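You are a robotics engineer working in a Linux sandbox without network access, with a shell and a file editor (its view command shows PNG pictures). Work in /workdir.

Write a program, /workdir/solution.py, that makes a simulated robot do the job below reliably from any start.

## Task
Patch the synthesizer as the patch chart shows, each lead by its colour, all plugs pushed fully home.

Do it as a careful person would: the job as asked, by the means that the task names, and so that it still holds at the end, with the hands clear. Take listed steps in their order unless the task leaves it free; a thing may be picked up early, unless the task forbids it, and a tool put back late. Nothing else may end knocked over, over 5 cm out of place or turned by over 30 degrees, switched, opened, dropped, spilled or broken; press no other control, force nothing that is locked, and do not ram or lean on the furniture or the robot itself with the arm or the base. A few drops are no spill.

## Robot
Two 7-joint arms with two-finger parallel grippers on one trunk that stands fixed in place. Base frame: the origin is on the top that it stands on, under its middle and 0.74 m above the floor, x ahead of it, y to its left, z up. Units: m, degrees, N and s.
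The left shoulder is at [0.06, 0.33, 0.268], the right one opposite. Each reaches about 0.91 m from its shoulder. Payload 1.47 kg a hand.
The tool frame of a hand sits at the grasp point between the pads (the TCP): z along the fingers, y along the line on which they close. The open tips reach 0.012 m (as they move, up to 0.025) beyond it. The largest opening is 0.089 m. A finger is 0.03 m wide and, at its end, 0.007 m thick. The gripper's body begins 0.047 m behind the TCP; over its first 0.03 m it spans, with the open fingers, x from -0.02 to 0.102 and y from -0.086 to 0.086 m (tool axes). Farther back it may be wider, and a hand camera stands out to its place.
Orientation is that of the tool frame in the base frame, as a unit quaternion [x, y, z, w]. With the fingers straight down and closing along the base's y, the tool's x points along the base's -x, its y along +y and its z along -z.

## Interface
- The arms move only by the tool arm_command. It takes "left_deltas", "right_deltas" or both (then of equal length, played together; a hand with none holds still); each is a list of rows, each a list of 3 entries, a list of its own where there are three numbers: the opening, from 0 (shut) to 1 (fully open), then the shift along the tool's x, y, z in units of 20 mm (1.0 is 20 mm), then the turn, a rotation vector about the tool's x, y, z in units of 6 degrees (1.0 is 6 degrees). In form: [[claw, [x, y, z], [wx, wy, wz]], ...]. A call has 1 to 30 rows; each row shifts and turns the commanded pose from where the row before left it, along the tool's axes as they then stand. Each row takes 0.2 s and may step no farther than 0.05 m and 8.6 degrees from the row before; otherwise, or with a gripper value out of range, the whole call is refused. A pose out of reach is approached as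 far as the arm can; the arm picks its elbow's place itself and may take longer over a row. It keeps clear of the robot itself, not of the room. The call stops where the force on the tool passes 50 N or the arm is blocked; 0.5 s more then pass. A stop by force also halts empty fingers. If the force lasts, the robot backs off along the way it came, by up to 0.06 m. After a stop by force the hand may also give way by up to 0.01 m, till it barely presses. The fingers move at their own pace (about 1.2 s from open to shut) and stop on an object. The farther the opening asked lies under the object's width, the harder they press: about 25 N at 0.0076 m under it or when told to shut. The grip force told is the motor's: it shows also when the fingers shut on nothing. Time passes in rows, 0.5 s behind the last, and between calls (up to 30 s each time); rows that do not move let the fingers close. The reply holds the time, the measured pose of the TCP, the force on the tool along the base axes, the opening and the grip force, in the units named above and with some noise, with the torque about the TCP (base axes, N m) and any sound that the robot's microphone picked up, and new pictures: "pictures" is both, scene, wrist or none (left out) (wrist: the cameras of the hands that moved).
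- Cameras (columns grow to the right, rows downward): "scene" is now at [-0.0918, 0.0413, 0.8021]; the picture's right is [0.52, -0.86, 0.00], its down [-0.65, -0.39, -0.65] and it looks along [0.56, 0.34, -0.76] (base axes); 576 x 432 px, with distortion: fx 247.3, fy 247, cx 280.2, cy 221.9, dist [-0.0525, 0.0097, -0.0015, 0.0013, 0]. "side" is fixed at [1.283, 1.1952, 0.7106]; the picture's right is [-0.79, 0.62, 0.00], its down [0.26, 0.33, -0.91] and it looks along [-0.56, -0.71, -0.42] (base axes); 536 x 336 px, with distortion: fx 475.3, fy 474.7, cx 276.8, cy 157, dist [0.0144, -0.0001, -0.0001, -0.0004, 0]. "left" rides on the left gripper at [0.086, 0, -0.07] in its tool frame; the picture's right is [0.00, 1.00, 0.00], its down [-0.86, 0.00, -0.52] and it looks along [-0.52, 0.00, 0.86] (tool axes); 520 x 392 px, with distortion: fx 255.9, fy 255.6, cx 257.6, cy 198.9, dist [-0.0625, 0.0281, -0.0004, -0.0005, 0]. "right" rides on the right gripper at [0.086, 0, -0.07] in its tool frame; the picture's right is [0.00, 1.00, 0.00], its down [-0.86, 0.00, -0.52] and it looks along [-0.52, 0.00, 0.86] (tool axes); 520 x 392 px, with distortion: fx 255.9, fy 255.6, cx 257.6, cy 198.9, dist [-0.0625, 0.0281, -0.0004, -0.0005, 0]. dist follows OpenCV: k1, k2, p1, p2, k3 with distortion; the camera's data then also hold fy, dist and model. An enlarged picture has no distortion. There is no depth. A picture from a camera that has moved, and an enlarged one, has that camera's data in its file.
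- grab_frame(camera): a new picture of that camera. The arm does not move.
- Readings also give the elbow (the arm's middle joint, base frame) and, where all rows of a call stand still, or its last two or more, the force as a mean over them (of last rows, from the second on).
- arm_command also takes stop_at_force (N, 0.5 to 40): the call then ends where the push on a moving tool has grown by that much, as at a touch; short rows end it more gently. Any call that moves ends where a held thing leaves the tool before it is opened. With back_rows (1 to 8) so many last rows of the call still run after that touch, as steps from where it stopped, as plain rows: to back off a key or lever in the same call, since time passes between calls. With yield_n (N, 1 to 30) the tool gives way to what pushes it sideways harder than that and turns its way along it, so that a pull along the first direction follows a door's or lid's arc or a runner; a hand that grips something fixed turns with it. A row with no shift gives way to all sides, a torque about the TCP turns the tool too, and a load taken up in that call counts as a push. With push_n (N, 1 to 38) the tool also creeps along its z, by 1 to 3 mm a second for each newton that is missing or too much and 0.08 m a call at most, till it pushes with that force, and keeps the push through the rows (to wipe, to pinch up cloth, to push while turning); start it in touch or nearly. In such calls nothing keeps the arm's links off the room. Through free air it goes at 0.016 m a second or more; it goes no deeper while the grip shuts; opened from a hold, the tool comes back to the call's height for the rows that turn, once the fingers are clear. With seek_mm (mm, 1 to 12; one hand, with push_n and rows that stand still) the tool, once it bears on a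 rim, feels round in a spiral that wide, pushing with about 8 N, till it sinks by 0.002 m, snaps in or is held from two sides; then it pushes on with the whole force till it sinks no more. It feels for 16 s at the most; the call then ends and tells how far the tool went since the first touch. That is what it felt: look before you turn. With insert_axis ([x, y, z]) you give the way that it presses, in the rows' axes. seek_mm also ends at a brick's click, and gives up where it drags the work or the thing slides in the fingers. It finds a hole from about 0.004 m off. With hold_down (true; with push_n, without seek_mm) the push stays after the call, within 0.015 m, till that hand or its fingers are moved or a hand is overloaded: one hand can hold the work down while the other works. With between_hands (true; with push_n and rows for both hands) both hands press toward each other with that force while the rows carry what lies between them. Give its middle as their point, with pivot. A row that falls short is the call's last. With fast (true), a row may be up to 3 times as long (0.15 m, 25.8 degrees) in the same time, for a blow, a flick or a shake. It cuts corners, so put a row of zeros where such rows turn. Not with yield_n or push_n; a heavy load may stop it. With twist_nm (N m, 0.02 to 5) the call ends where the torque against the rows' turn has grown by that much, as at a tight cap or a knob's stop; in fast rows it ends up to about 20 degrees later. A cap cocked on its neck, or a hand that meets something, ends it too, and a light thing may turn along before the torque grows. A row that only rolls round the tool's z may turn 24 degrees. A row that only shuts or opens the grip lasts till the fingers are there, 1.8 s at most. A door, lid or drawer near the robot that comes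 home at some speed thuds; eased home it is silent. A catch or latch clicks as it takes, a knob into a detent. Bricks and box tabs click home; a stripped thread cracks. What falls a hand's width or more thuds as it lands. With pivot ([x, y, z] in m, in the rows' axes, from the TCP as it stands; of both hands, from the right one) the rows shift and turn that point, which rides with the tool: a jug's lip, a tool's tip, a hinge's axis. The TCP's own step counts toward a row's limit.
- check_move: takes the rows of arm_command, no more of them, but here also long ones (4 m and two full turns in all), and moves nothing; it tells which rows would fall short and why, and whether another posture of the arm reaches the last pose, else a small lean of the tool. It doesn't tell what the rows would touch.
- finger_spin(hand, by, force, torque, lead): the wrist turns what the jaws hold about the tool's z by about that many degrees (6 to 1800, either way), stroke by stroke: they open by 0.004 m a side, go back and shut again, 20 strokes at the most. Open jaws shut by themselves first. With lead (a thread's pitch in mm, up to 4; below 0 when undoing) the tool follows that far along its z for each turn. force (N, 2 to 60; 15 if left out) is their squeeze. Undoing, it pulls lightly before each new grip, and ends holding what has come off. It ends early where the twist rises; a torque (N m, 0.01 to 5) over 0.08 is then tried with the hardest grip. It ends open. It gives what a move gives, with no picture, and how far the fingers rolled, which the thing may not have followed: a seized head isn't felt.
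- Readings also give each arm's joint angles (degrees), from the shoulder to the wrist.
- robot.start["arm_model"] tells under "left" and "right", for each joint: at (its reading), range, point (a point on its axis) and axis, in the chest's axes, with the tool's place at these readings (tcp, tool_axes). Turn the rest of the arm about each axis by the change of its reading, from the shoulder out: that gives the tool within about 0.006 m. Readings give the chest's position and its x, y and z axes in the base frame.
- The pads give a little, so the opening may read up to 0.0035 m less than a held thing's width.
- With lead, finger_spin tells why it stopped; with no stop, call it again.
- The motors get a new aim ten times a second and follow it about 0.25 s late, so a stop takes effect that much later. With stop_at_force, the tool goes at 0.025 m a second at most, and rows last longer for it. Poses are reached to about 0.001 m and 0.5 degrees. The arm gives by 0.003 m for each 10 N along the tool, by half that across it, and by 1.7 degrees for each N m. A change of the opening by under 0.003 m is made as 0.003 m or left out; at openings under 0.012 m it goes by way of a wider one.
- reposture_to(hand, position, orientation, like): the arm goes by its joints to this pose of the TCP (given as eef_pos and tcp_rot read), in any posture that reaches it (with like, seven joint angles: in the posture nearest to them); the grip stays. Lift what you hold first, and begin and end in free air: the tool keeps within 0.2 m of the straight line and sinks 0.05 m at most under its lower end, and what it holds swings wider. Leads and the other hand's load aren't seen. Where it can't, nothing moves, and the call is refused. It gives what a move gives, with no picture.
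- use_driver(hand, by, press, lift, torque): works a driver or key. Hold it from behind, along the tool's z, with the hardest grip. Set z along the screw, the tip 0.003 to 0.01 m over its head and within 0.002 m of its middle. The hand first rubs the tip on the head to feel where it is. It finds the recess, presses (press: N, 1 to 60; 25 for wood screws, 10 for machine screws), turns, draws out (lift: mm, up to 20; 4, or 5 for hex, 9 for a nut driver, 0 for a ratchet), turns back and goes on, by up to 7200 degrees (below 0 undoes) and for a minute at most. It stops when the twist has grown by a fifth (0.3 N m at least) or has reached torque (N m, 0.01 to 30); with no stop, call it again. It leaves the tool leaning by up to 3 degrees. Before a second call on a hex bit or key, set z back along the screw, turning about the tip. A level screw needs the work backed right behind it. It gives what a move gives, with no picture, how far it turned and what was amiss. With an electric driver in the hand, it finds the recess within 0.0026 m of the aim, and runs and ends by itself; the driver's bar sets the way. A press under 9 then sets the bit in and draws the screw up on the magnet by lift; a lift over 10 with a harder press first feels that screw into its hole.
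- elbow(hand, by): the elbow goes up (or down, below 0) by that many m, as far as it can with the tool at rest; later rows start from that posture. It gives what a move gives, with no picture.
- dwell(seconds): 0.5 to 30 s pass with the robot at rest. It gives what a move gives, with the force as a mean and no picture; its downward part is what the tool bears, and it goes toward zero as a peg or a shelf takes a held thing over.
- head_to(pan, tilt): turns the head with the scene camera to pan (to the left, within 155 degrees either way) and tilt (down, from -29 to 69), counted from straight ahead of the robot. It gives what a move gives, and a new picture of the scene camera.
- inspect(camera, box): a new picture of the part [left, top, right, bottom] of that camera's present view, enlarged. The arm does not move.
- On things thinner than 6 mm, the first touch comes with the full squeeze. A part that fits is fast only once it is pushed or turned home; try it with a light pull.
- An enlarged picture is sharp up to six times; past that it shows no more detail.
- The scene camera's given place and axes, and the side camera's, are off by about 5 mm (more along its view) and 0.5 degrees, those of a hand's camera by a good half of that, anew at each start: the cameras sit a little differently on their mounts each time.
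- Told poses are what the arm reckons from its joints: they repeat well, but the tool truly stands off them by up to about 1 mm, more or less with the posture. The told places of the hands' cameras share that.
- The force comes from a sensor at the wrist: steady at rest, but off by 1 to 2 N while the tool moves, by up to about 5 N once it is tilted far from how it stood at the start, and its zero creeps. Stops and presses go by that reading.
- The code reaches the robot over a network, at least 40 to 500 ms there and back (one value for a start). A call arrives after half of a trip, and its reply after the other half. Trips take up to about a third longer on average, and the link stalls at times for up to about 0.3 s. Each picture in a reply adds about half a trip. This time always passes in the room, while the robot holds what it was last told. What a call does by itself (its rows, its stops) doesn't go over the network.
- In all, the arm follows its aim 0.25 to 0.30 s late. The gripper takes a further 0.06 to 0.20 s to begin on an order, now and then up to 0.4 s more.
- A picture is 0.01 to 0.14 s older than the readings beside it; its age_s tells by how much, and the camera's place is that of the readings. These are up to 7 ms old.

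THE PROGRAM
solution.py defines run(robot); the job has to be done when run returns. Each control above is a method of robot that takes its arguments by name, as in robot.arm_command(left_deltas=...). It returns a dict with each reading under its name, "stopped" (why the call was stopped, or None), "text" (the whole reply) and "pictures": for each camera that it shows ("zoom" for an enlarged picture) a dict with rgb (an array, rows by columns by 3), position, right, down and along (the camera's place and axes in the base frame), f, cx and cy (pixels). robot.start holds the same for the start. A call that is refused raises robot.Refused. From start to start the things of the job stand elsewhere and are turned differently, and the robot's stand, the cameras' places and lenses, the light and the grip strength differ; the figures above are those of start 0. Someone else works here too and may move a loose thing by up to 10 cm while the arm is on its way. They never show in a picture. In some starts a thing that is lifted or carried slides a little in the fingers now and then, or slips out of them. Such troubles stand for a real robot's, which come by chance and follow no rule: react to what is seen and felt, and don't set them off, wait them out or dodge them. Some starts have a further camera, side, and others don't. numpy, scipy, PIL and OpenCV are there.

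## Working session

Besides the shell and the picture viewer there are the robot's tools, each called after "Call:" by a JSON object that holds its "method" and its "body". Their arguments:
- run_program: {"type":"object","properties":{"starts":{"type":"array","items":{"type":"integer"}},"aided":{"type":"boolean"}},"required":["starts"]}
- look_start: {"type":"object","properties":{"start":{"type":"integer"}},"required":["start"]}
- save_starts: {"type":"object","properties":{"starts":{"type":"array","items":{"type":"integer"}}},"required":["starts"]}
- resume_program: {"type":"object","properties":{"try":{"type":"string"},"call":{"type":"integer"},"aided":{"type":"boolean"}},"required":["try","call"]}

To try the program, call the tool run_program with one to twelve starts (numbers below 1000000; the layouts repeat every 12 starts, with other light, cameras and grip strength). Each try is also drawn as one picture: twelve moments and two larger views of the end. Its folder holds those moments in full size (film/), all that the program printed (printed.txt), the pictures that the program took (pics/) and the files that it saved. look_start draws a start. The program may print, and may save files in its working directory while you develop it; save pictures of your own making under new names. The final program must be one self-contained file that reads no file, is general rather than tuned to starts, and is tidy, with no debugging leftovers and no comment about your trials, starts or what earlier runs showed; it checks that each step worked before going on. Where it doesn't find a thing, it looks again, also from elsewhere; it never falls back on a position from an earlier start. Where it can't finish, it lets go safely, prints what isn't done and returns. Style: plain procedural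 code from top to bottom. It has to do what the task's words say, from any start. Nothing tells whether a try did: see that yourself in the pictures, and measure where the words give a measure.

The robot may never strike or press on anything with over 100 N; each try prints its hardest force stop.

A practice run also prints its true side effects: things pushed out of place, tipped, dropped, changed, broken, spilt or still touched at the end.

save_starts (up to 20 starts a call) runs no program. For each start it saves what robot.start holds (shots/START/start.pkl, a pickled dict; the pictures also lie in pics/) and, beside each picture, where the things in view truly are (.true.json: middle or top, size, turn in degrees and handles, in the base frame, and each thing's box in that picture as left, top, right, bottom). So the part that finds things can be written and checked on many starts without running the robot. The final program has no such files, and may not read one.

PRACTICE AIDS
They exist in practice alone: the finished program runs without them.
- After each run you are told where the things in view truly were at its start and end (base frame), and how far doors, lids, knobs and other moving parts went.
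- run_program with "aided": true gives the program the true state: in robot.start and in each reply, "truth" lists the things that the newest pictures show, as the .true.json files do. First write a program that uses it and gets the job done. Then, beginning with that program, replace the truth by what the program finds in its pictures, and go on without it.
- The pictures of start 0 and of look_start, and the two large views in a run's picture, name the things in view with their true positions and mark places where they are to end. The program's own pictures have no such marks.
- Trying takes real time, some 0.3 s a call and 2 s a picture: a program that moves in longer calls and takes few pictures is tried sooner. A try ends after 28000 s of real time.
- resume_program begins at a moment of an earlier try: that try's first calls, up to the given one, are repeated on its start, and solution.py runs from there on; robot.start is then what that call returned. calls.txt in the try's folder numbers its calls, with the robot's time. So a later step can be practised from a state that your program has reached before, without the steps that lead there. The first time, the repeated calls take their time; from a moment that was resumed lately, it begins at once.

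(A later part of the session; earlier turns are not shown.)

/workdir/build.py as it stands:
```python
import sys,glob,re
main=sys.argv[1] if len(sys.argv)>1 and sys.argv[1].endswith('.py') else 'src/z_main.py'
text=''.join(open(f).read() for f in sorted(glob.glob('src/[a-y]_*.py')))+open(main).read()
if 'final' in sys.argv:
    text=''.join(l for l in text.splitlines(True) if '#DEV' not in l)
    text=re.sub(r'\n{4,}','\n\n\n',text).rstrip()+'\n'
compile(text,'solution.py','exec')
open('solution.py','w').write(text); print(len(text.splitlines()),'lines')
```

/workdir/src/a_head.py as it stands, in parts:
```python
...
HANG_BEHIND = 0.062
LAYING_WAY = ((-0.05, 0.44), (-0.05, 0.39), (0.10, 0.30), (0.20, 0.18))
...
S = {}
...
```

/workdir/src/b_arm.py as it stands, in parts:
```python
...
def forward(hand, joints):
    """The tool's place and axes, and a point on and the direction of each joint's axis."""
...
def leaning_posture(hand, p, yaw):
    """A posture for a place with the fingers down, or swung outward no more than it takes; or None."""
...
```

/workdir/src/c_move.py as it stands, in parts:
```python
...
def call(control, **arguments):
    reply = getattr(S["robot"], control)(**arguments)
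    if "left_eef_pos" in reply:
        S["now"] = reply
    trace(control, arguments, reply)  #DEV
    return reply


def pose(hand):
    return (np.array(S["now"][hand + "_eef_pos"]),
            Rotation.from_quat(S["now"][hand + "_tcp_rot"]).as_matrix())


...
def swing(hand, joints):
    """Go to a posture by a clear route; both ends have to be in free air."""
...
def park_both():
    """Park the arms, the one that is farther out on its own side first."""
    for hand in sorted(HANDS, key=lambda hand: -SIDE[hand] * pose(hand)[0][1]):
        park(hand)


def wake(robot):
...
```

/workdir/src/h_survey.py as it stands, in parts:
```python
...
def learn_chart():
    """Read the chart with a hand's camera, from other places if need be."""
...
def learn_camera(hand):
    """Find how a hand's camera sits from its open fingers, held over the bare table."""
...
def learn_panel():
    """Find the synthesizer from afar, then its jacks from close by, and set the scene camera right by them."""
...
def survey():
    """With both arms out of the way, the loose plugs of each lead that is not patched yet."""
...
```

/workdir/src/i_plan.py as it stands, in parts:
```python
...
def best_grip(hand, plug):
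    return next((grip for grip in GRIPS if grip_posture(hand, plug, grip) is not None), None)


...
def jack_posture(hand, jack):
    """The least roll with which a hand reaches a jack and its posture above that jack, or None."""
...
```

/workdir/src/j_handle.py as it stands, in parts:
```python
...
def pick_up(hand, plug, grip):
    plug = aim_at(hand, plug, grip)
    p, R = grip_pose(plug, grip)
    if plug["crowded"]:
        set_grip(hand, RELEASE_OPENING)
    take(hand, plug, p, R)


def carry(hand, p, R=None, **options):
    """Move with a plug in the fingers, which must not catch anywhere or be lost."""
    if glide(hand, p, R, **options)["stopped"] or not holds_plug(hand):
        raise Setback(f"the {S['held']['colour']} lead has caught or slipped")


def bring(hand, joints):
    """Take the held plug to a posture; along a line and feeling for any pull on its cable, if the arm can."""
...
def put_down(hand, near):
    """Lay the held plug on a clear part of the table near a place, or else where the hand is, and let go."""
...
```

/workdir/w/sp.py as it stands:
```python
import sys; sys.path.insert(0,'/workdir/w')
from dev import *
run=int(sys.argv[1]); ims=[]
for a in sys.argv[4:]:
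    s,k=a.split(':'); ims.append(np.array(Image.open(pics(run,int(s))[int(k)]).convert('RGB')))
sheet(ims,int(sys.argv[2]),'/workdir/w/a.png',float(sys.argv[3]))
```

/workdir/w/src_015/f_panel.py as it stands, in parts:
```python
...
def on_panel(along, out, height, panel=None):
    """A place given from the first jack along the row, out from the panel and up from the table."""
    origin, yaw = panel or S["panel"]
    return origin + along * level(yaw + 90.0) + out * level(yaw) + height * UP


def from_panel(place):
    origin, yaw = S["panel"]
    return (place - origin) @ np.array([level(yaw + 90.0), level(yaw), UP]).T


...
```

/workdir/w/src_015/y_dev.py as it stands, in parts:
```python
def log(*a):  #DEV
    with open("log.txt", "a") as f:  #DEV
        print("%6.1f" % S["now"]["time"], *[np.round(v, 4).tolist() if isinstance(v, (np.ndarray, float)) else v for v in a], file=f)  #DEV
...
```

```bash
cd /workdir && python3 w/sp.py 021 3 0.85 115:199 115:201 115:202 115:185 115:187 115:191; sed -n 1927,1975p runs/021_start115/log.txt | cut -c1-200; grep -n "red" runs/021_start115/truth.txt | sed -n '1,400p' | awk -F: '{print $2}' | python3 -c "
import sys,ast
last=None
for l in sys.stdin:
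    n,rest=l.split(' ',1)
    r=[t[1:] for t in ast.literal_eval(rest) if t[0]=='red']
    if r!=last and int(n)>850 and int(n)<1060: print(n,r)
    last=r
"
```

```text
1030.2 JOB red left 2 (0.0, False) -1.0 [0.4002, 0.4914, 0.013] [-0.1, 0.038, 0.44]
1030.2 route left 0.014 0
1034.4    #915 rep L [0.4394, 0.4687, 0.218] [45, -23, -59, 129, -21, 65, 42] F [-1.2, -0.7, 0.0] 0.0209  
1035.9    #916 rep L [0.4347, 0.4977, 0.148] [46, -14, -68, 136, -17, 50, 80] F [-1.5, -0.4, 0.1] 0.0209  
1037.0    #917 arm L [0.4347, 0.4976, 0.148] [46, -14, -68, 136, -17, 50, 80] F [-1.4, -0.5, 0.2] 0.0267  
1037.0    #918 grab_frame left pic 173
1037.0    #919 inspect left pic 174
1038.4    #920 arm L [0.4012, 0.4988, 0.0836] [50, -9, -78, 146, -15, 37, 73] F [-1.1, -0.4, 0.0] 0.0267  
1038.4    #921 grab_frame left pic 175
1038.4    #922 inspect left pic 176
1038.4 aim [0.3997, 0.4892, 0.0074] 87.0611 pitch 0.7277 1.0 
1038.4 rest [0.3998, 0.489, 0.007] 87.4318 pitch 0.235 1.0
1040.3    #923 arm L [0.3997, 0.4939, 0.051] [79, -9, -107, 147, -17, 30, 74] F [-1.2, -0.3, 0.1] 0.0267  
1041.1    #924 arm L [0.3994, 0.494, 0.0523] [79, -9, -107, 147, -17, 30, 74] F [-1.2, -0.1, 0.1] 0.0267  
1042.0    #925 arm L [0.4007, 0.4949, 0.052] [79, -9, -107, 147, -17, 31, 74] F [-1.3, -0.4, 0.0] 0.0267  
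1044.2    #926 arm L [0.4007, 0.494, 0.0292] [89, -15, -119, 147, -28, 28, 82] F [-2.2, -0.7, 2.1] 0.0265 stopped in row 7 (left hand): the force on the tool changed by as much as was asked; the comma
1045.7    #927 arm L [0.3994, 0.4941, 0.0289] [89, -15, -118, 147, -28, 28, 82] F [-1.3, -0.4, -0.1] 0.014  
1045.7    #928 inspect left pic 177
1045.7 held [-4.7076, 0.0543, 21.8545] 0.487 1.0 0.1826 was [-5.0864, 0.0, 21.8561] -0.2314
1054.1    #929 arm L [0.3997, 0.4935, 0.2206] [32, -28, -51, 134, -24, 66, 82] F [-1.3, -0.3, -0.7] 0.014  
1054.1 route left 0.0732 0
1055.8    #930 rep L [0.4195, 0.5022, 0.344] [42, -29, -51, 113, -24, 87, 40] F [-1.3, -0.4, -0.6] 0.014  
1057.4    #931 rep L [0.3994, 0.4941, 0.4605] [52, -30, -50, 91, -24, 107, -1] F [-1.3, -0.4, -0.7] 0.014  
1057.4 route left 0.0791 0
1059.1    #932 rep L [0.4801, 0.4945, 0.48] [39, 6, -66, 71, 5, 106, -26] F [-1.2, -0.5, -0.6] 0.014  
1059.1 route left 0.048 0
1061.6    #933 rep L [0.6529, 0.0926, 0.4581] [44, 22, -26, 60, -3, 77, 18] F [-1.1, -0.5, -0.7] 0.014  
1063.4    #934 rep L [0.4801, -0.3336, 0.4404] [50, 37, 14, 50, -11, 47, 62] F [-1.1, 0.0, -0.7] 0.014  
1066.0    #935 dwell  pic 177
1068.0    #936 arm L [0.4804, -0.3373, 0.3891] [49, 35, 13, 62, -12, 38, 63] F [-1.4, -0.2, -0.7] 0.014  
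1070.4    #937 arm L [0.4815, -0.1836, 0.3008] [40, 26, 13, 75, -7, 63, 54] F [-1.2, -0.1, -0.7] 0.014  
1072.8    #938 arm L [0.4799, -0.0853, 0.1801] [34, 26, 12, 90, -5, 64, 48] F [-1.4, -0.3, -0.4] 0.014  
1077.0    #939 arm L [0.5045, -0.1667, 0.1545] [41, 44, 11, 65, -8, 70, 52] F [-1.6, -0.6, -0.3] 0.014  
1077.0 route left 0.0149 0
1078.0    #940 rep L [0.505, -0.1664, 0.155] [49, 43, -2, 65, 1, 70, 47] F [-1.6, -0.6, -0.4] 0.014  
1078.0    #941 grab_frame left pic 178
1078.0 panel [0.4422, -0.2338, -0.0, -0.2322] [(0, 0.0, -0.0)]
1082.2    #942 arm L [0.5054, -0.167, 0.0698] [49, 49, -2, 70, 1, 59, 47] F [-1.3, -0.4, -0.3] 0.014  
1082.2    #943 grab_frame left pic 179
1082.2 panel [0.4423, -0.2347, -0.0001, -0.1525] [(0, 0.0, 0.1), (2, -0.1, -0.1)]
1082.2    #944 inspect left pic 180
1082.2 held [-3.4526, 0.1574, 21.8304] 0.9139 1.0 0.2739 was [-4.7076, 0.0543, 21.8545] 0.487
1083.4    #945 arm L [0.5001, -0.1661, 0.0697] [49, 47, -2, 74, 1, 57, 47] F [-1.1, -0.7, -0.5] 0.014  
1084.2    #946 arm L [0.4978, -0.1667, 0.0701] [50, 47, -2, 74, 1, 58, 48] F [-1.2, -0.5, -0.1] 0.014  
1084.2 push -6.6458 -0.1005 [-0.0269, 0.2173] [0.2, 0.4] 0.0 [0.115, -0.1119, 0.0776]
1085.0    #947 arm L [0.4956, -0.1666, 0.0698] [50, 46, -2, 75, 0, 57, 48] F [-1.1, -0.5, -0.4] 0.014  
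1085.0 push -4.6214 -0.0005 [0.0673, -0.0827] [0.2, 0.1] 0.0 [0.1156, 0.3464, 0.0776]
1085.9    #948 arm L [0.4937, -0.1666, 0.0699] [50, 46, -2, 74, 1, 57, 48] F [-1.0, -0.4, -0.5] 0.014  
1085.9 push -2.5456 0.0992 [0.0622, 0.0173] [0.3, 0.0] 0.0 [0.115, -0.1119, 0.0776]
941 [(0.672, -0.231, 0.008), (0.491, -0.167, 0.132)]
943 [(0.673, -0.23, 0.008), (0.491, -0.167, 0.048)]
996 [(0.673, -0.231, 0.008), (0.448, -0.167, 0.048)]
```

View /workdir/w/a.png

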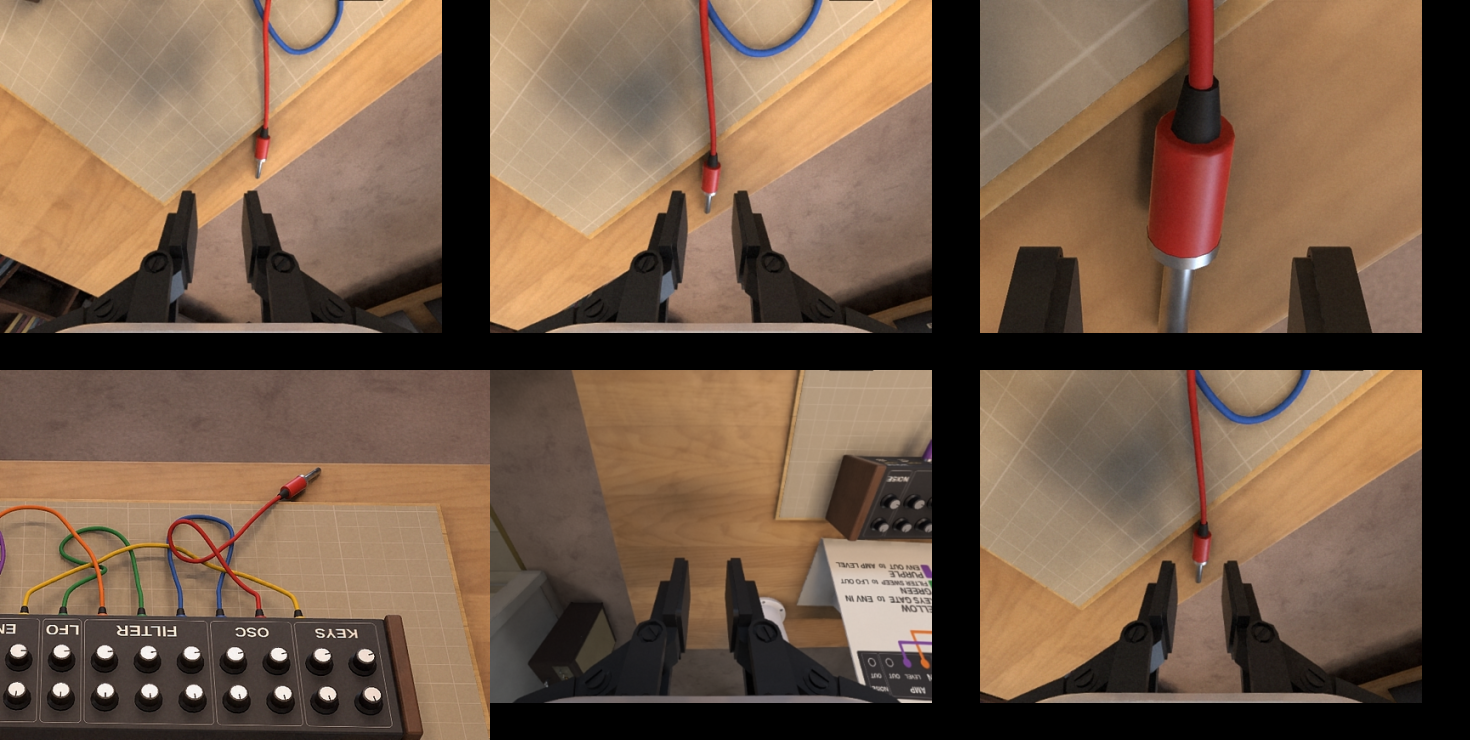

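```bash
cd /workdir && cat w/t34.py | head -40; cat w/dev.py | head -60; cat w/rep.py
```

```text
import sys,re; sys.path.insert(0,'w')
from dev import *
num=lambda s:[float(v) for v in re.findall(r'-?\d+\.?\d*(?:e-?\d+)?',s)]
run=int(sys.argv[1]); rows={}
for d in sorted(glob.glob(f'runs/{run:03d}_start*')):
    s=d.split('start')[1]; spots={}; pend=None; ok=False
    for l in open(d+'/log.txt'):
        w=l[6:].split()
        if not w: continue
        if w[0]=='panel': pn=num(l.split('panel')[1])[:4]
        if w[0]=='spot': spots[(w[1],w[2],w[3])]=(float(w[4]),float(w[5]))
        if w[0]=='JOB':
            if not l.strip().endswith('None'): pend=(w[1],w[2],w[3]); spot=spots[pend]; ok=False
        if w[0]=='HOLE': ok=True
        if w[0]=='aim' and pend and ok:
            n=num(l.split('aim')[1]); c=np.array(n[:2])-pn[:2]; y=np.radians(pn[3])
            u,v=c@[-np.sin(y),np.cos(y)],c@[np.cos(y),np.sin(y)]
            sg=np.sign(int(pend[2])*0.034-spot[0])
            rows.setdefault(pend[0],[]).append('%s%s u%.2f:%+.0f,%+.0f %.0f°%s'%(pend[1][0],pend[2],spot[0],sg*(u-spot[0])*1e3,(v-spot[1])*1e3,sg*(((n[3]-pn[3])-90*sg+180)%360-180),'C'*('crowded' in l))+('*' if spot[1]>0.11 else ''))
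            pend=None
for c,r in rows.items(): print(c,' | '.join(r))
import sys,pickle,glob,json,numpy as np,cv2
from PIL import Image
np.set_printoptions(precision=4,suppress=True,linewidth=220)
def lib():
    g={}
    for f in sorted(glob.glob('/workdir/src/[a-y]_*.py')): exec(compile(open(f).read(),f,'exec'),g)
    return g
def start(g,i):
    st=pickle.load(open(f'/workdir/shots/{i%12}/start.pkl','rb'))
    g['S']['arms']={h:g['load_arm'](st,h) for h in g['HANDS']}; g['S']['now']=st
    return st
def load(path):
    path=path[:-4] if path.endswith('.png') else path
    p=json.load(open(path+'.json'))
    for k in ('position','right','down','along','dist'):
        if k in p: p[k]=np.array(p[k],float)
    p['rgb']=np.array(Image.open(path+'.png').convert('RGB'))
    return p
def sheet(ims,cols,out,scale=1.0):
    ims=[cv2.resize(np.ascontiguousarray(i),None,fx=scale,fy=scale,interpolation=cv2.INTER_AREA if scale<1 else cv2.INTER_CUBIC) for i in ims]
    ims=[np.dstack([i]*3) if i.ndim==2 else i for i in ims]
    h=max(i.shape[0] for i in ims); w=max(i.shape[1] for i in ims)
    ims=[np.pad(i,((0,h-i.shape[0]),(0,w-i.shape[1]),(0,0))) for i in ims]
    while len(ims)%cols: ims.append(ims[0]*0)
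    Image.fromarray(np.vstack([np.hstack(ims[i:i+cols]) for i in range(0,len(ims),cols)]).astype(np.uint8)).save(out)
def pics(run,i):
    return [f for f in sorted(glob.glob(f'/workdir/runs/{run:03d}_start{i}/pics/*.png')) if '/000_' not in f]
def truth0(i):
    out={}
    for f in glob.glob(f'/workdir/shots/{i%12}/pics/*.true.json'):
        d=json.load(open(f))
        for t in (d if isinstance(d,list) else d.get('things',d)):
            out[(t['name'],tuple(t.get('centre',[0,0,0])))]=t
    return list(out.values())
def plugs0(i):
    return [(t['name'].split()[0],np.array(t['centre'])) for t in truth0(i) if 'plug' in t['name']]
def panel0(i):
    G=sorted([p for c,p in plugs0(i) if c=='green']+[p for c,p in plugs0(i) if c=='blue'],key=lambda p:p[0])
    Y=sorted([p for c,p in plugs0(i) if c=='yellow'],key=lambda p:p[0])
    t=(G[2]+G[3]-Y[0]-Y[1]); t[2]=0; t/=np.linalg.norm(t); n=np.array([t[1],-t[0],0])
    yaw=np.degrees(np.arctan2(n[1],n[0]))+np.degrees(np.arctan2(-0.003,0.32))*0
    return G[0]*[1,1,0]-0.072*n-(0.134+5*0.034)*t,yaw
def tool_of(v):
    a=np.array([[0,1,0],[-0.8564,0,-0.5163],[-0.5163,0,0.8564]])
    R=np.array([v['right'],v['down'],v['along']]).T@a
    return v['position']-R@[0.086,0,-0.07],R
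def all_plugs(i):
    out=[]; P=plugs0(i); o,yaw=panel0(i); n=np.array([np.cos(np.radians(yaw)),np.sin(np.radians(yaw)),0])
    P=P+[('purple',p-0.075*n) for c,p in P if c=='yellow']
    for c in set(c for c,_ in P):
        a,b=sorted([p for k,p in P if k==c],key=lambda p:p[0]); w=(b-a)/np.linalg.norm(b-a); t=np.array([-w[1],w[0],0])
        out+=[(c,a+0.0115*t,t),(c,b+0.0115*t,t)]
    return out
def pics(run,i):
    import os
    fs=[f for f in glob.glob(f'/workdir/runs/{run:03d}_start{i}/pics/*.png') if '/000_' not in f]
    return sorted(fs,key=lambda f:int(os.path.basename(f).split('_')[0]))
import sys,re,glob,numpy as np
run=int(sys.argv[1]); starts=sys.argv[2].split(',') if len(sys.argv)>2 else [d.split('start')[1] for d in sorted(glob.glob(f'runs/{run:03d}_start*'))]
num=lambda s:[float(v) for v in re.findall(r'-?\d+\.?\d*(?:e-?\d+)?',s)]
for s in starts:
    print('==',s); line=''; peak=0
    for l in open(f'runs/{run:03d}_start{s}/log.txt'):
        t,key,*rest=l.split(None,2); r=rest[0].strip() if rest else ''
        if key=='JOB':
            if line: print(line)
            w=r.split(); line='%4.0f %s %s%s'%(float(t),w[0][:3],w[1][0],w[2]); peak=0; held=0
        elif key=='aim': n=num(r); line+=' z%.1f p%.0f%s'%(n[2]*1e3,n[4],' CR'*('crowded' in r))
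        elif key=='rest': n=num(r); line+='/%.1f'%n[4]
        elif key=='held': n=num(r); line+=' h(%.1f %.1f %.1f)'%(n[0],n[2],n[3])
        elif key=='HOLE': n=num(r.split('depth')[1]); line+=' H%.1f(%.1f %.1f)'%(n[0],n[2],n[3])
        elif key=='SEEK': n=num(r); line+=' SEEK%.1f(%.1f %.1f)'%(n[1],n[2],n[3])
        elif key=='push': peak=max(peak,num(r)[1])
        elif key=='PUSHED': n=num(r); line+=' %s%.1f pk%.0f'%('snap' if 'True' in r else 'NOSNAP',n[0],peak); peak=0
        elif key=='SEAT': n=num(r); line+=' seat%.1f%s'%(n[2],'' if n[4]>0.8 else '(m%.1f)'%n[4])
        elif key in('SETBACK','SYNTH','NOTE'): line+=' !'+key[:3]+' '+r[:70]
        elif key[0]=='#' and 'stopped' in r and 'as much as was asked' not in r and 'sank' not in r: line+=' !STOP'+key
    print(line)
```

```bash
cd /workdir && python3 w/t34.py 18; echo; python3 w/t34.py 21; python3 w/rep.py 21 109,117 | cut -c1-170; for s in 109 115 117 119 128 132; do grep -c SETBACK runs/021_start$s/log.txt; done
```

```text
green l5 u0.37:+20,+19 -7° | l5 u0.37:+22,+14 -8° | l5 u0.27:+6,+11 -7° | l7 u0.47:-27,-5 -19° | l5 u0.37:+4,+51 -16°C | l5 u0.37:+25,+15 -26° | l7 u0.47:-15,-4 -21° | l5 u0.37:+4,+28 1°C
blue l3 u0.33:-1,-6 -18°* | l3 u0.33:+6,+9 -14°* | l3 u0.33:+9,-3 -21°* | l3 u0.31:+2,+21 -15°* | l3 u0.33:+17,+8 26°* | l3 u0.33:-1,+25 -7°* | l3 u0.31:+6,+12 -19°* | l3 u0.31:-15,+8 -15°*
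purple l9 u0.47:+60,+45 36°* | l9 u0.47:+45,+1 18°* | r9 u0.41:-29,+1 -9° | l9 u0.47:+4,-8 -23°* | r9 u0.41:+1,-25 -19° | l9 u0.47:-1,+2 -10° | l9 u0.47:+25,-21 -9°* | r9 u0.41:-42,+52 7°
orange l6 u0.47:+47,+1 -16°C* | l6 u0.47:+50,+9 -22° | l6 u0.45:-5,-22 -15°* | l6 u0.47:+35,-7 -22°* | l6 u0.45:+18,-2 -14°* | l6 u0.45:+31,-9 -22°* | l6 u0.45:+25,-16 -26°* | l6 u0.45:+22,-17 -22°*
yellow r8 u0.01:+50,-12 -29° | r8 u0.01:+28,+4 -9°* | r8 u0.01:+41,+5 -13°* | r8 u0.01:+25,-19 -16°* | r8 u0.01:+40,-13 -19°* | r8 u0.01:+37,-6 -15°* | r8 u0.01:+42,+10 -12°* | r8 u0.01:+62,+5 -32°C
red l2 u-0.03:-8,+16 -17° | l2 u0.27:-5,+41 -6°C* | l2 u-0.03:-8,+3 -21° | l2 u-0.03:-11,+10 -22° | l2 u-0.03:+23,-18 -47° | l2 u-0.03:+17,+9 -43° | l2 u-0.03:+32,+51 -2° | l2 u-0.03:+25,+4 7°

green l5 u0.37:+25,+14 -9° | l5 u0.37:-9,+17 -2° | l7 u0.47:-45,+7 -10° | l5 u0.37:-8,-9 -11° | l5 u0.37:+22,+21 -25° | l5 u0.37:-3,-7 -20°
blue l3 u0.33:+1,+19 -9°* | l3 u0.33:+21,+6 -4° | l3 u0.33:+3,-28 -24°* | l3 u0.33:-3,-14 -20°* | l3 u0.33:+0,+31 -6°* | l3 u0.33:-2,-36 -30°*
purple r9 u0.41:-17,+21 0° | r9 u0.41:-15,-4 -11° | l9 u0.47:-11,+12 -10°* | r9 u0.41:-12,-24 -16° | l9 u0.47:+11,-32 -13°* | l9 u0.47:+37,-47 -16°*
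orange l6 u0.45:+34,-34 -33°* | l6 u0.45:+22,+1 -13°* | l6 u0.45:+23,+2 -22°* | l6 u0.45:+15,-15 -18°* | l6 u0.47:+44,+0 -15°* | l6 u0.45:+25,-13 -27°*
yellow r8 u0.01:+34,+12 -11°* | r8 u0.01:+9,-8 -8° | r8 u0.01:+42,-13 -18°* | r8 u0.01:+40,+7 -13°* | r8 u0.01:+37,+11 -18° | r8 u0.01:+48,-9 -29°
red l2 u-0.03:+5,+82 -6° | l2 u-0.03:+42,+122 46° | l2 u-0.03:+12,+11 -33° | l2 u-0.03:+45,+44 9° | l2 u-0.03:-7,-21 -23°* | l2 u-0.03:-34,+6 5°*
== 109
  39 gre l5 z18.2 p0/0.7 h(-5.0 20.2 0.0) h(-4.4 20.2 0.1) H6.4(-0.2 -0.3) snap0.4 pk11 seat0.2
 137 gre l7 z19.7 p1/0.8 h(-5.7 20.3 -0.3) h(-4.9 20.3 -0.1) H7.1(-0.1 0.1) snap0.1 pk20 seat-0.0
 227 blu l3 z18.0 p-0/0.6 h(-5.3 19.6 -0.3) h(-4.0 19.6 -0.6) H7.3(-0.4 -0.2) snap1.1 pk18 seat-0.0
 334 blu l4 z18.9 p0/0.2 h(-5.6 20.1 0.1) h(-5.3 20.2 0.3) H7.7(-0.1 -0.2) snap-0.2 pk16 seat0.1
 427 pur r9 z19.9 p-0/-0.6 h(-5.5 20.4 0.8) h(-5.1 20.3 0.9) H6.5(0.3 0.5) snap-1.0 pk21 seat-0.7
 535 pur l11 z20.6 p2/0.5 h(-5.5 20.0 -0.6) h(-4.6 20.0 -0.0) H7.5(0.2 0.1) snap0.1 pk19 seat-0.3
 622 ora l6 z9.0 p2/0.2 h(-5.6 21.1 0.3) h(-4.5 21.1 0.2) H6.1(0.0 -0.0) snap-0.1 pk14 seat-0.2
 726 ora l10 z20.2 p1/-0.1 h(-5.0 20.4 0.0) h(-4.8 20.4 0.4) H7.7(0.2 -0.1) snap-0.4 pk19 seat-0.6
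 813 yel r8 z20.3 p0/-0.7 h(-5.0 20.4 1.0) h(-5.4 20.4 1.0) H6.8(0.3 1.0) snap-1.1 pk22 seat0.1
 924 yel r1 z20.4 p1/-0.1 h(-5.8 20.2 0.6) h(-5.6 20.2 -0.0) H7.5(-0.3 0.3) snap0.4 pk9 seat0.3
1004 red l2 z7.5 p1/0.7 h(-5.4 19.9 -0.1) h(-3.5 19.9 -0.3) H7.8(-0.0 -0.2) snap0.7 pk22 seat-0.1
1121 red r0 z19.8 p-0/-0.9 h(-6.4 19.2 0.5) h(-5.8 19.2 0.1) H6.3(-0.1 0.0) snap-0.1 pk14 seat-0.2 seat-0.1 seat0.8 seat-0.5 seat0.3 seat-0.3 seat-0.1 seat-0.1 seat0.0 se
== 117
  47 gre l7 z18.2 p-0/0.1 h(-5.2 20.0 0.7) h(-4.3 20.0 0.4) H7.2(0.3 0.3) snap0.6 pk19 seat0.3
 176 gre l5 z19.7 p-1/0.3 h(-5.2 20.1 0.0) h(-4.9 20.2 -0.0) H8.1(-0.2 -0.4) snap-0.3 pk23 seat-0.1
 299 blu l3 z17.5 p-1/-0.2 h(-5.0 19.7 0.7) h(-4.4 19.7 0.6) H8.0(-0.7 0.4) snap0.1 pk19 seat-0.3
 424 blu l4 z18.1 p-1/-0.0 h(-4.6 19.9 0.2) h(-4.9 19.9 1.0) H8.0(-0.1 0.4) snap-0.7 pk17 seat0.0
 534 pur l9 z17.3 p-1/-0.2 h(-5.2 20.3 0.7) h(-4.6 20.3 0.7) H7.7(-0.3 0.6) snap-0.4 pk18 seat0.0
 665 pur l11 z19.5 p-1/0.4 h(-6.1 19.8 0.2) h(-5.3 19.8 0.8) H7.9(0.2 0.2) snap0.0 pk18 seat0.0
 777 ora l6 z4.3 p-3/-0.4 h(-6.0 19.5 0.8) h(-6.1 19.5 1.3) H7.3(-0.2 0.6) snap-1.5 pk19 seat-0.0
 911 ora l10 z18.9 p-1/-0.1 h(-4.3 19.8 -0.0) h(-4.7 19.8 1.2) H7.3(0.1 0.6) snap-0.9 pk25 seat-0.2
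1027 yel r8 z19.5 p1/0.8 h(-4.8 20.3 -0.0) h(-4.2 20.3 -0.0) H7.0(0.1 -0.2) snap0.4 pk18 seat0.3
1162 yel r1 z20.0 p4/4.1 h(-6.5 19.7 -3.4) h(-6.5 19.7 -3.3) H7.7(-0.2 -0.3) snap-1.8 pk19 seat-0.4
1271 red l2 z6.2 p-0/0.0 h(-4.8 20.0 0.9) h(-4.3 20.0 1.4) H7.7(-0.3 0.7) snap-0.6 pk14 seat-0.7
1405 red r0 z18.0 p-0/0.6 h(-4.9 20.3 -0.5) h(-4.4 20.3 -0.2) H7.0(-0.2 0.0) snap-1.4 pk13 seat-0.7 seat-0.4 seat-0.3 seat-0.7 seat-0.3 seat-0.7 seat-1.2 seat-0.7 seat0.4
0
11
0
0
0
0
```

```bash
cd /workdir && cat > w/x22.py <<'E'
def watch(n, label):
    for _ in range(n):
        reply = call("grab_frame", camera="scene")
        log("WATCH", label, [np.round(from_panel(np.array(t["centre"])), 3).tolist() for t in reply["truth"] if t["name"] == "red patch plug"])


def run(robot):
    wake(robot)
    park_both()
    learn_chart()
    learn_camera("left")
    learn_panel()
    loose = survey()
    plug = min(loose["red"], key=lambda p: p["centre"][0])
    hand, yaw = "left", S["panel"][1]
    along, out, toward = -0.03, 0.10, 1.0
    way = [leaning_posture(hand, on_panel(along + toward * onward, out - HANG_BEHIND, height), yaw) for onward, height in LAYING_WAY]
    log("lean", [np.degrees(np.arccos(-forward(hand, j)[1][2, 2])) for j in way])
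    pick_up(hand, plug, best_grip(hand, plug))
    start, end = pose(hand)[0], forward(hand, way[0])[0]
    carry(hand, np.r_[start[:2], 0.22], stop_at_force=7.0)
    places = [np.r_[start[:2], 0.46]] + [np.array([end[0], start[1], 0.48])] * int(from_panel(start)[1] < 0.03)
    for joints in [leaning_posture(hand, place, S["panel"][1]) for place in places] + way[:1]:
        swing(hand, joints)
    watch(24, "hang")
    for joints in way[1:]:
        carry(hand, *forward(hand, joints)[:2], step=0.02)
        watch(1, "lay")
    bring(hand, jack_posture(hand, 2)[1])
    watch(1, "jack")
    put_down(hand, pose(hand)[0])
E
python3 build.py w/x22.py
```

```text
1506 lines
```

Call:
{"method": "run_program", "body": {"starts": [115], "aided": true}}

```text
start 115: the program ran to its end; ended at 97 s after 86 calls; force stops 0; side effects: none; picture: runs/022_start115/film.png
truly, at the start (base frame, m): red patch lead middle [0.416, 0.591, 0.005]; red patch plug middle [0.433, 0.479, 0.007], turned -180.0 degrees; red patch plug middle [0.399, 0.481, 0.007], turned 177.0 degrees; yellow patch lead middle [0.609, -0.14, 0.015]; yellow patch plug middle [0.627, -0.251, 0.019], turned -8.0 degrees; yellow patch plug middle [0.591, -0.251, 0.019], turned -169.0 degrees; blue patch lead middle [0.611, 0.18, 0.015]; blue patch plug middle [0.628, 0.069, 0.019], turned -15.0 degrees; blue patch plug middle [0.592, 0.069, 0.019], turned -147.0 degrees; green patch lead middle [0.536, 0.18, 0.015]; green patch plug middle [0.553, 0.069, 0.019], turned -14.0 degrees; green patch plug middle [0.517, 0.069, 0.019], turned -161.0 degrees; orange patch lead middle [0.369, 0.511, 0.003]; orange patch plug middle [0.349, 0.401, 0.007], turned -32.0 degrees; orange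 patch plug middle [0.314, 0.412, 0.007], turned -61.0 degrees; purple patch lead middle [0.534, -0.14, 0.015]
truly, at the end (base frame, m): red patch lead middle [0.631, -0.106, 0.017]; red patch plug middle [0.542, -0.224, 0.019], turned 130.0 degrees; red patch plug middle [0.536, -0.039, 0.02], turned -74.0 degrees; yellow patch lead middle [0.614, -0.141, 0.015]; yellow patch plug middle [0.627, -0.252, 0.019], turned -44.0 degrees; yellow patch plug middle [0.591, -0.251, 0.019], turned -171.0 degrees; blue patch lead middle [0.611, 0.18, 0.015]; blue patch plug middle [0.628, 0.069, 0.019], turned -15.0 degrees; blue patch plug middle [0.592, 0.069, 0.019], turned -145.0 degrees; green patch lead middle [0.536, 0.18, 0.015]; green patch plug middle [0.553, 0.069, 0.019], turned -14.0 degrees; green patch plug middle [0.517, 0.069, 0.019], turned -161.0 degrees; orange patch lead middle [0.369, 0.511, 0.003]; orange patch plug middle [0.35, 0.401, 0.007], turned -30.0 degrees; orange patch plug middle [0.314, 0.412, 0.007], turned 169.0 degrees; purple patch lead middle [0.537, -0.139, 0.015]
```

```bash
cd /workdir && grep -E "WATCH|lean" runs/022_start115/log.txt; cat runs/022_start115/printed.txt | tail -5
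```

```text
  28.9 lean [np.float64(45.00049821690504), np.float64(45.00168395289324), np.float64(0.0005370426260690609), np.float64(0.0011893851382251159)]
  63.8 WATCH hang [[-0.13, 0.086, 0.115], [-0.095, 0.034, 0.42]]
  63.8 WATCH hang [[-0.083, 0.11, 0.113], [-0.095, 0.034, 0.42]]
  63.8 WATCH hang [[-0.049, 0.132, 0.118], [-0.095, 0.034, 0.42]]
  63.8 WATCH hang [[-0.052, 0.137, 0.118], [-0.095, 0.034, 0.42]]
  63.8 WATCH hang [[-0.088, 0.122, 0.114], [-0.095, 0.034, 0.42]]
  63.8 WATCH hang [[-0.132, 0.096, 0.116], [-0.095, 0.034, 0.42]]
  63.8 WATCH hang [[-0.153, 0.079, 0.12], [-0.095, 0.034, 0.42]]
  63.8 WATCH hang [[-0.133, 0.085, 0.116], [-0.095, 0.034, 0.42]]
  63.8 WATCH hang [[-0.091, 0.108, 0.112], [-0.095, 0.034, 0.42]]
  63.8 WATCH hang [[-0.057, 0.129, 0.116], [-0.095, 0.034, 0.42]]
  63.8 WATCH hang [[-0.053, 0.135, 0.118], [-0.095, 0.034, 0.42]]
  63.8 WATCH hang [[-0.085, 0.12, 0.114], [-0.095, 0.034, 0.42]]
  63.8 WATCH hang [[-0.126, 0.096, 0.114], [-0.095, 0.034, 0.42]]
  63.8 WATCH hang [[-0.147, 0.081, 0.118], [-0.095, 0.034, 0.42]]
  63.8 WATCH hang [[-0.138, 0.083, 0.117], [-0.095, 0.034, 0.42]]
  63.8 WATCH hang [[-0.106, 0.101, 0.113], [-0.095, 0.034, 0.42]]
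  63.8 WATCH hang [[-0.069, 0.123, 0.114], [-0.095, 0.034, 0.42]]
  63.8 WATCH hang [[-0.054, 0.134, 0.117], [-0.095, 0.034, 0.42]]
  63.8 WATCH hang [[-0.072, 0.125, 0.115], [-0.095, 0.034, 0.42]]
  63.8 WATCH hang [[-0.111, 0.102, 0.113], [-0.095, 0.034, 0.42]]
  63.8 WATCH hang [[-0.14, 0.084, 0.117], [-0.095, 0.034, 0.42]]
  63.8 WATCH hang [[-0.136, 0.085, 0.116], [-0.095, 0.034, 0.42]]
  63.8 WATCH hang [[-0.106, 0.103, 0.113], [-0.095, 0.034, 0.42]]
  63.8 WATCH hang [[-0.07, 0.124, 0.114], [-0.095, 0.034, 0.42]]
  69.5 WATCH lay [[-0.083, 0.117, 0.062], [-0.096, 0.032, 0.369]]
  72.2 WATCH lay [[-0.066, 0.096, 0.026], [0.07, 0.024, 0.278]]
  74.5 WATCH lay [[-0.038, 0.093, 0.019], [0.169, 0.023, 0.159]]
  82.4 WATCH jack [[-0.002, 0.097, 0.019], [0.067, 0.048, 0.134]]
```

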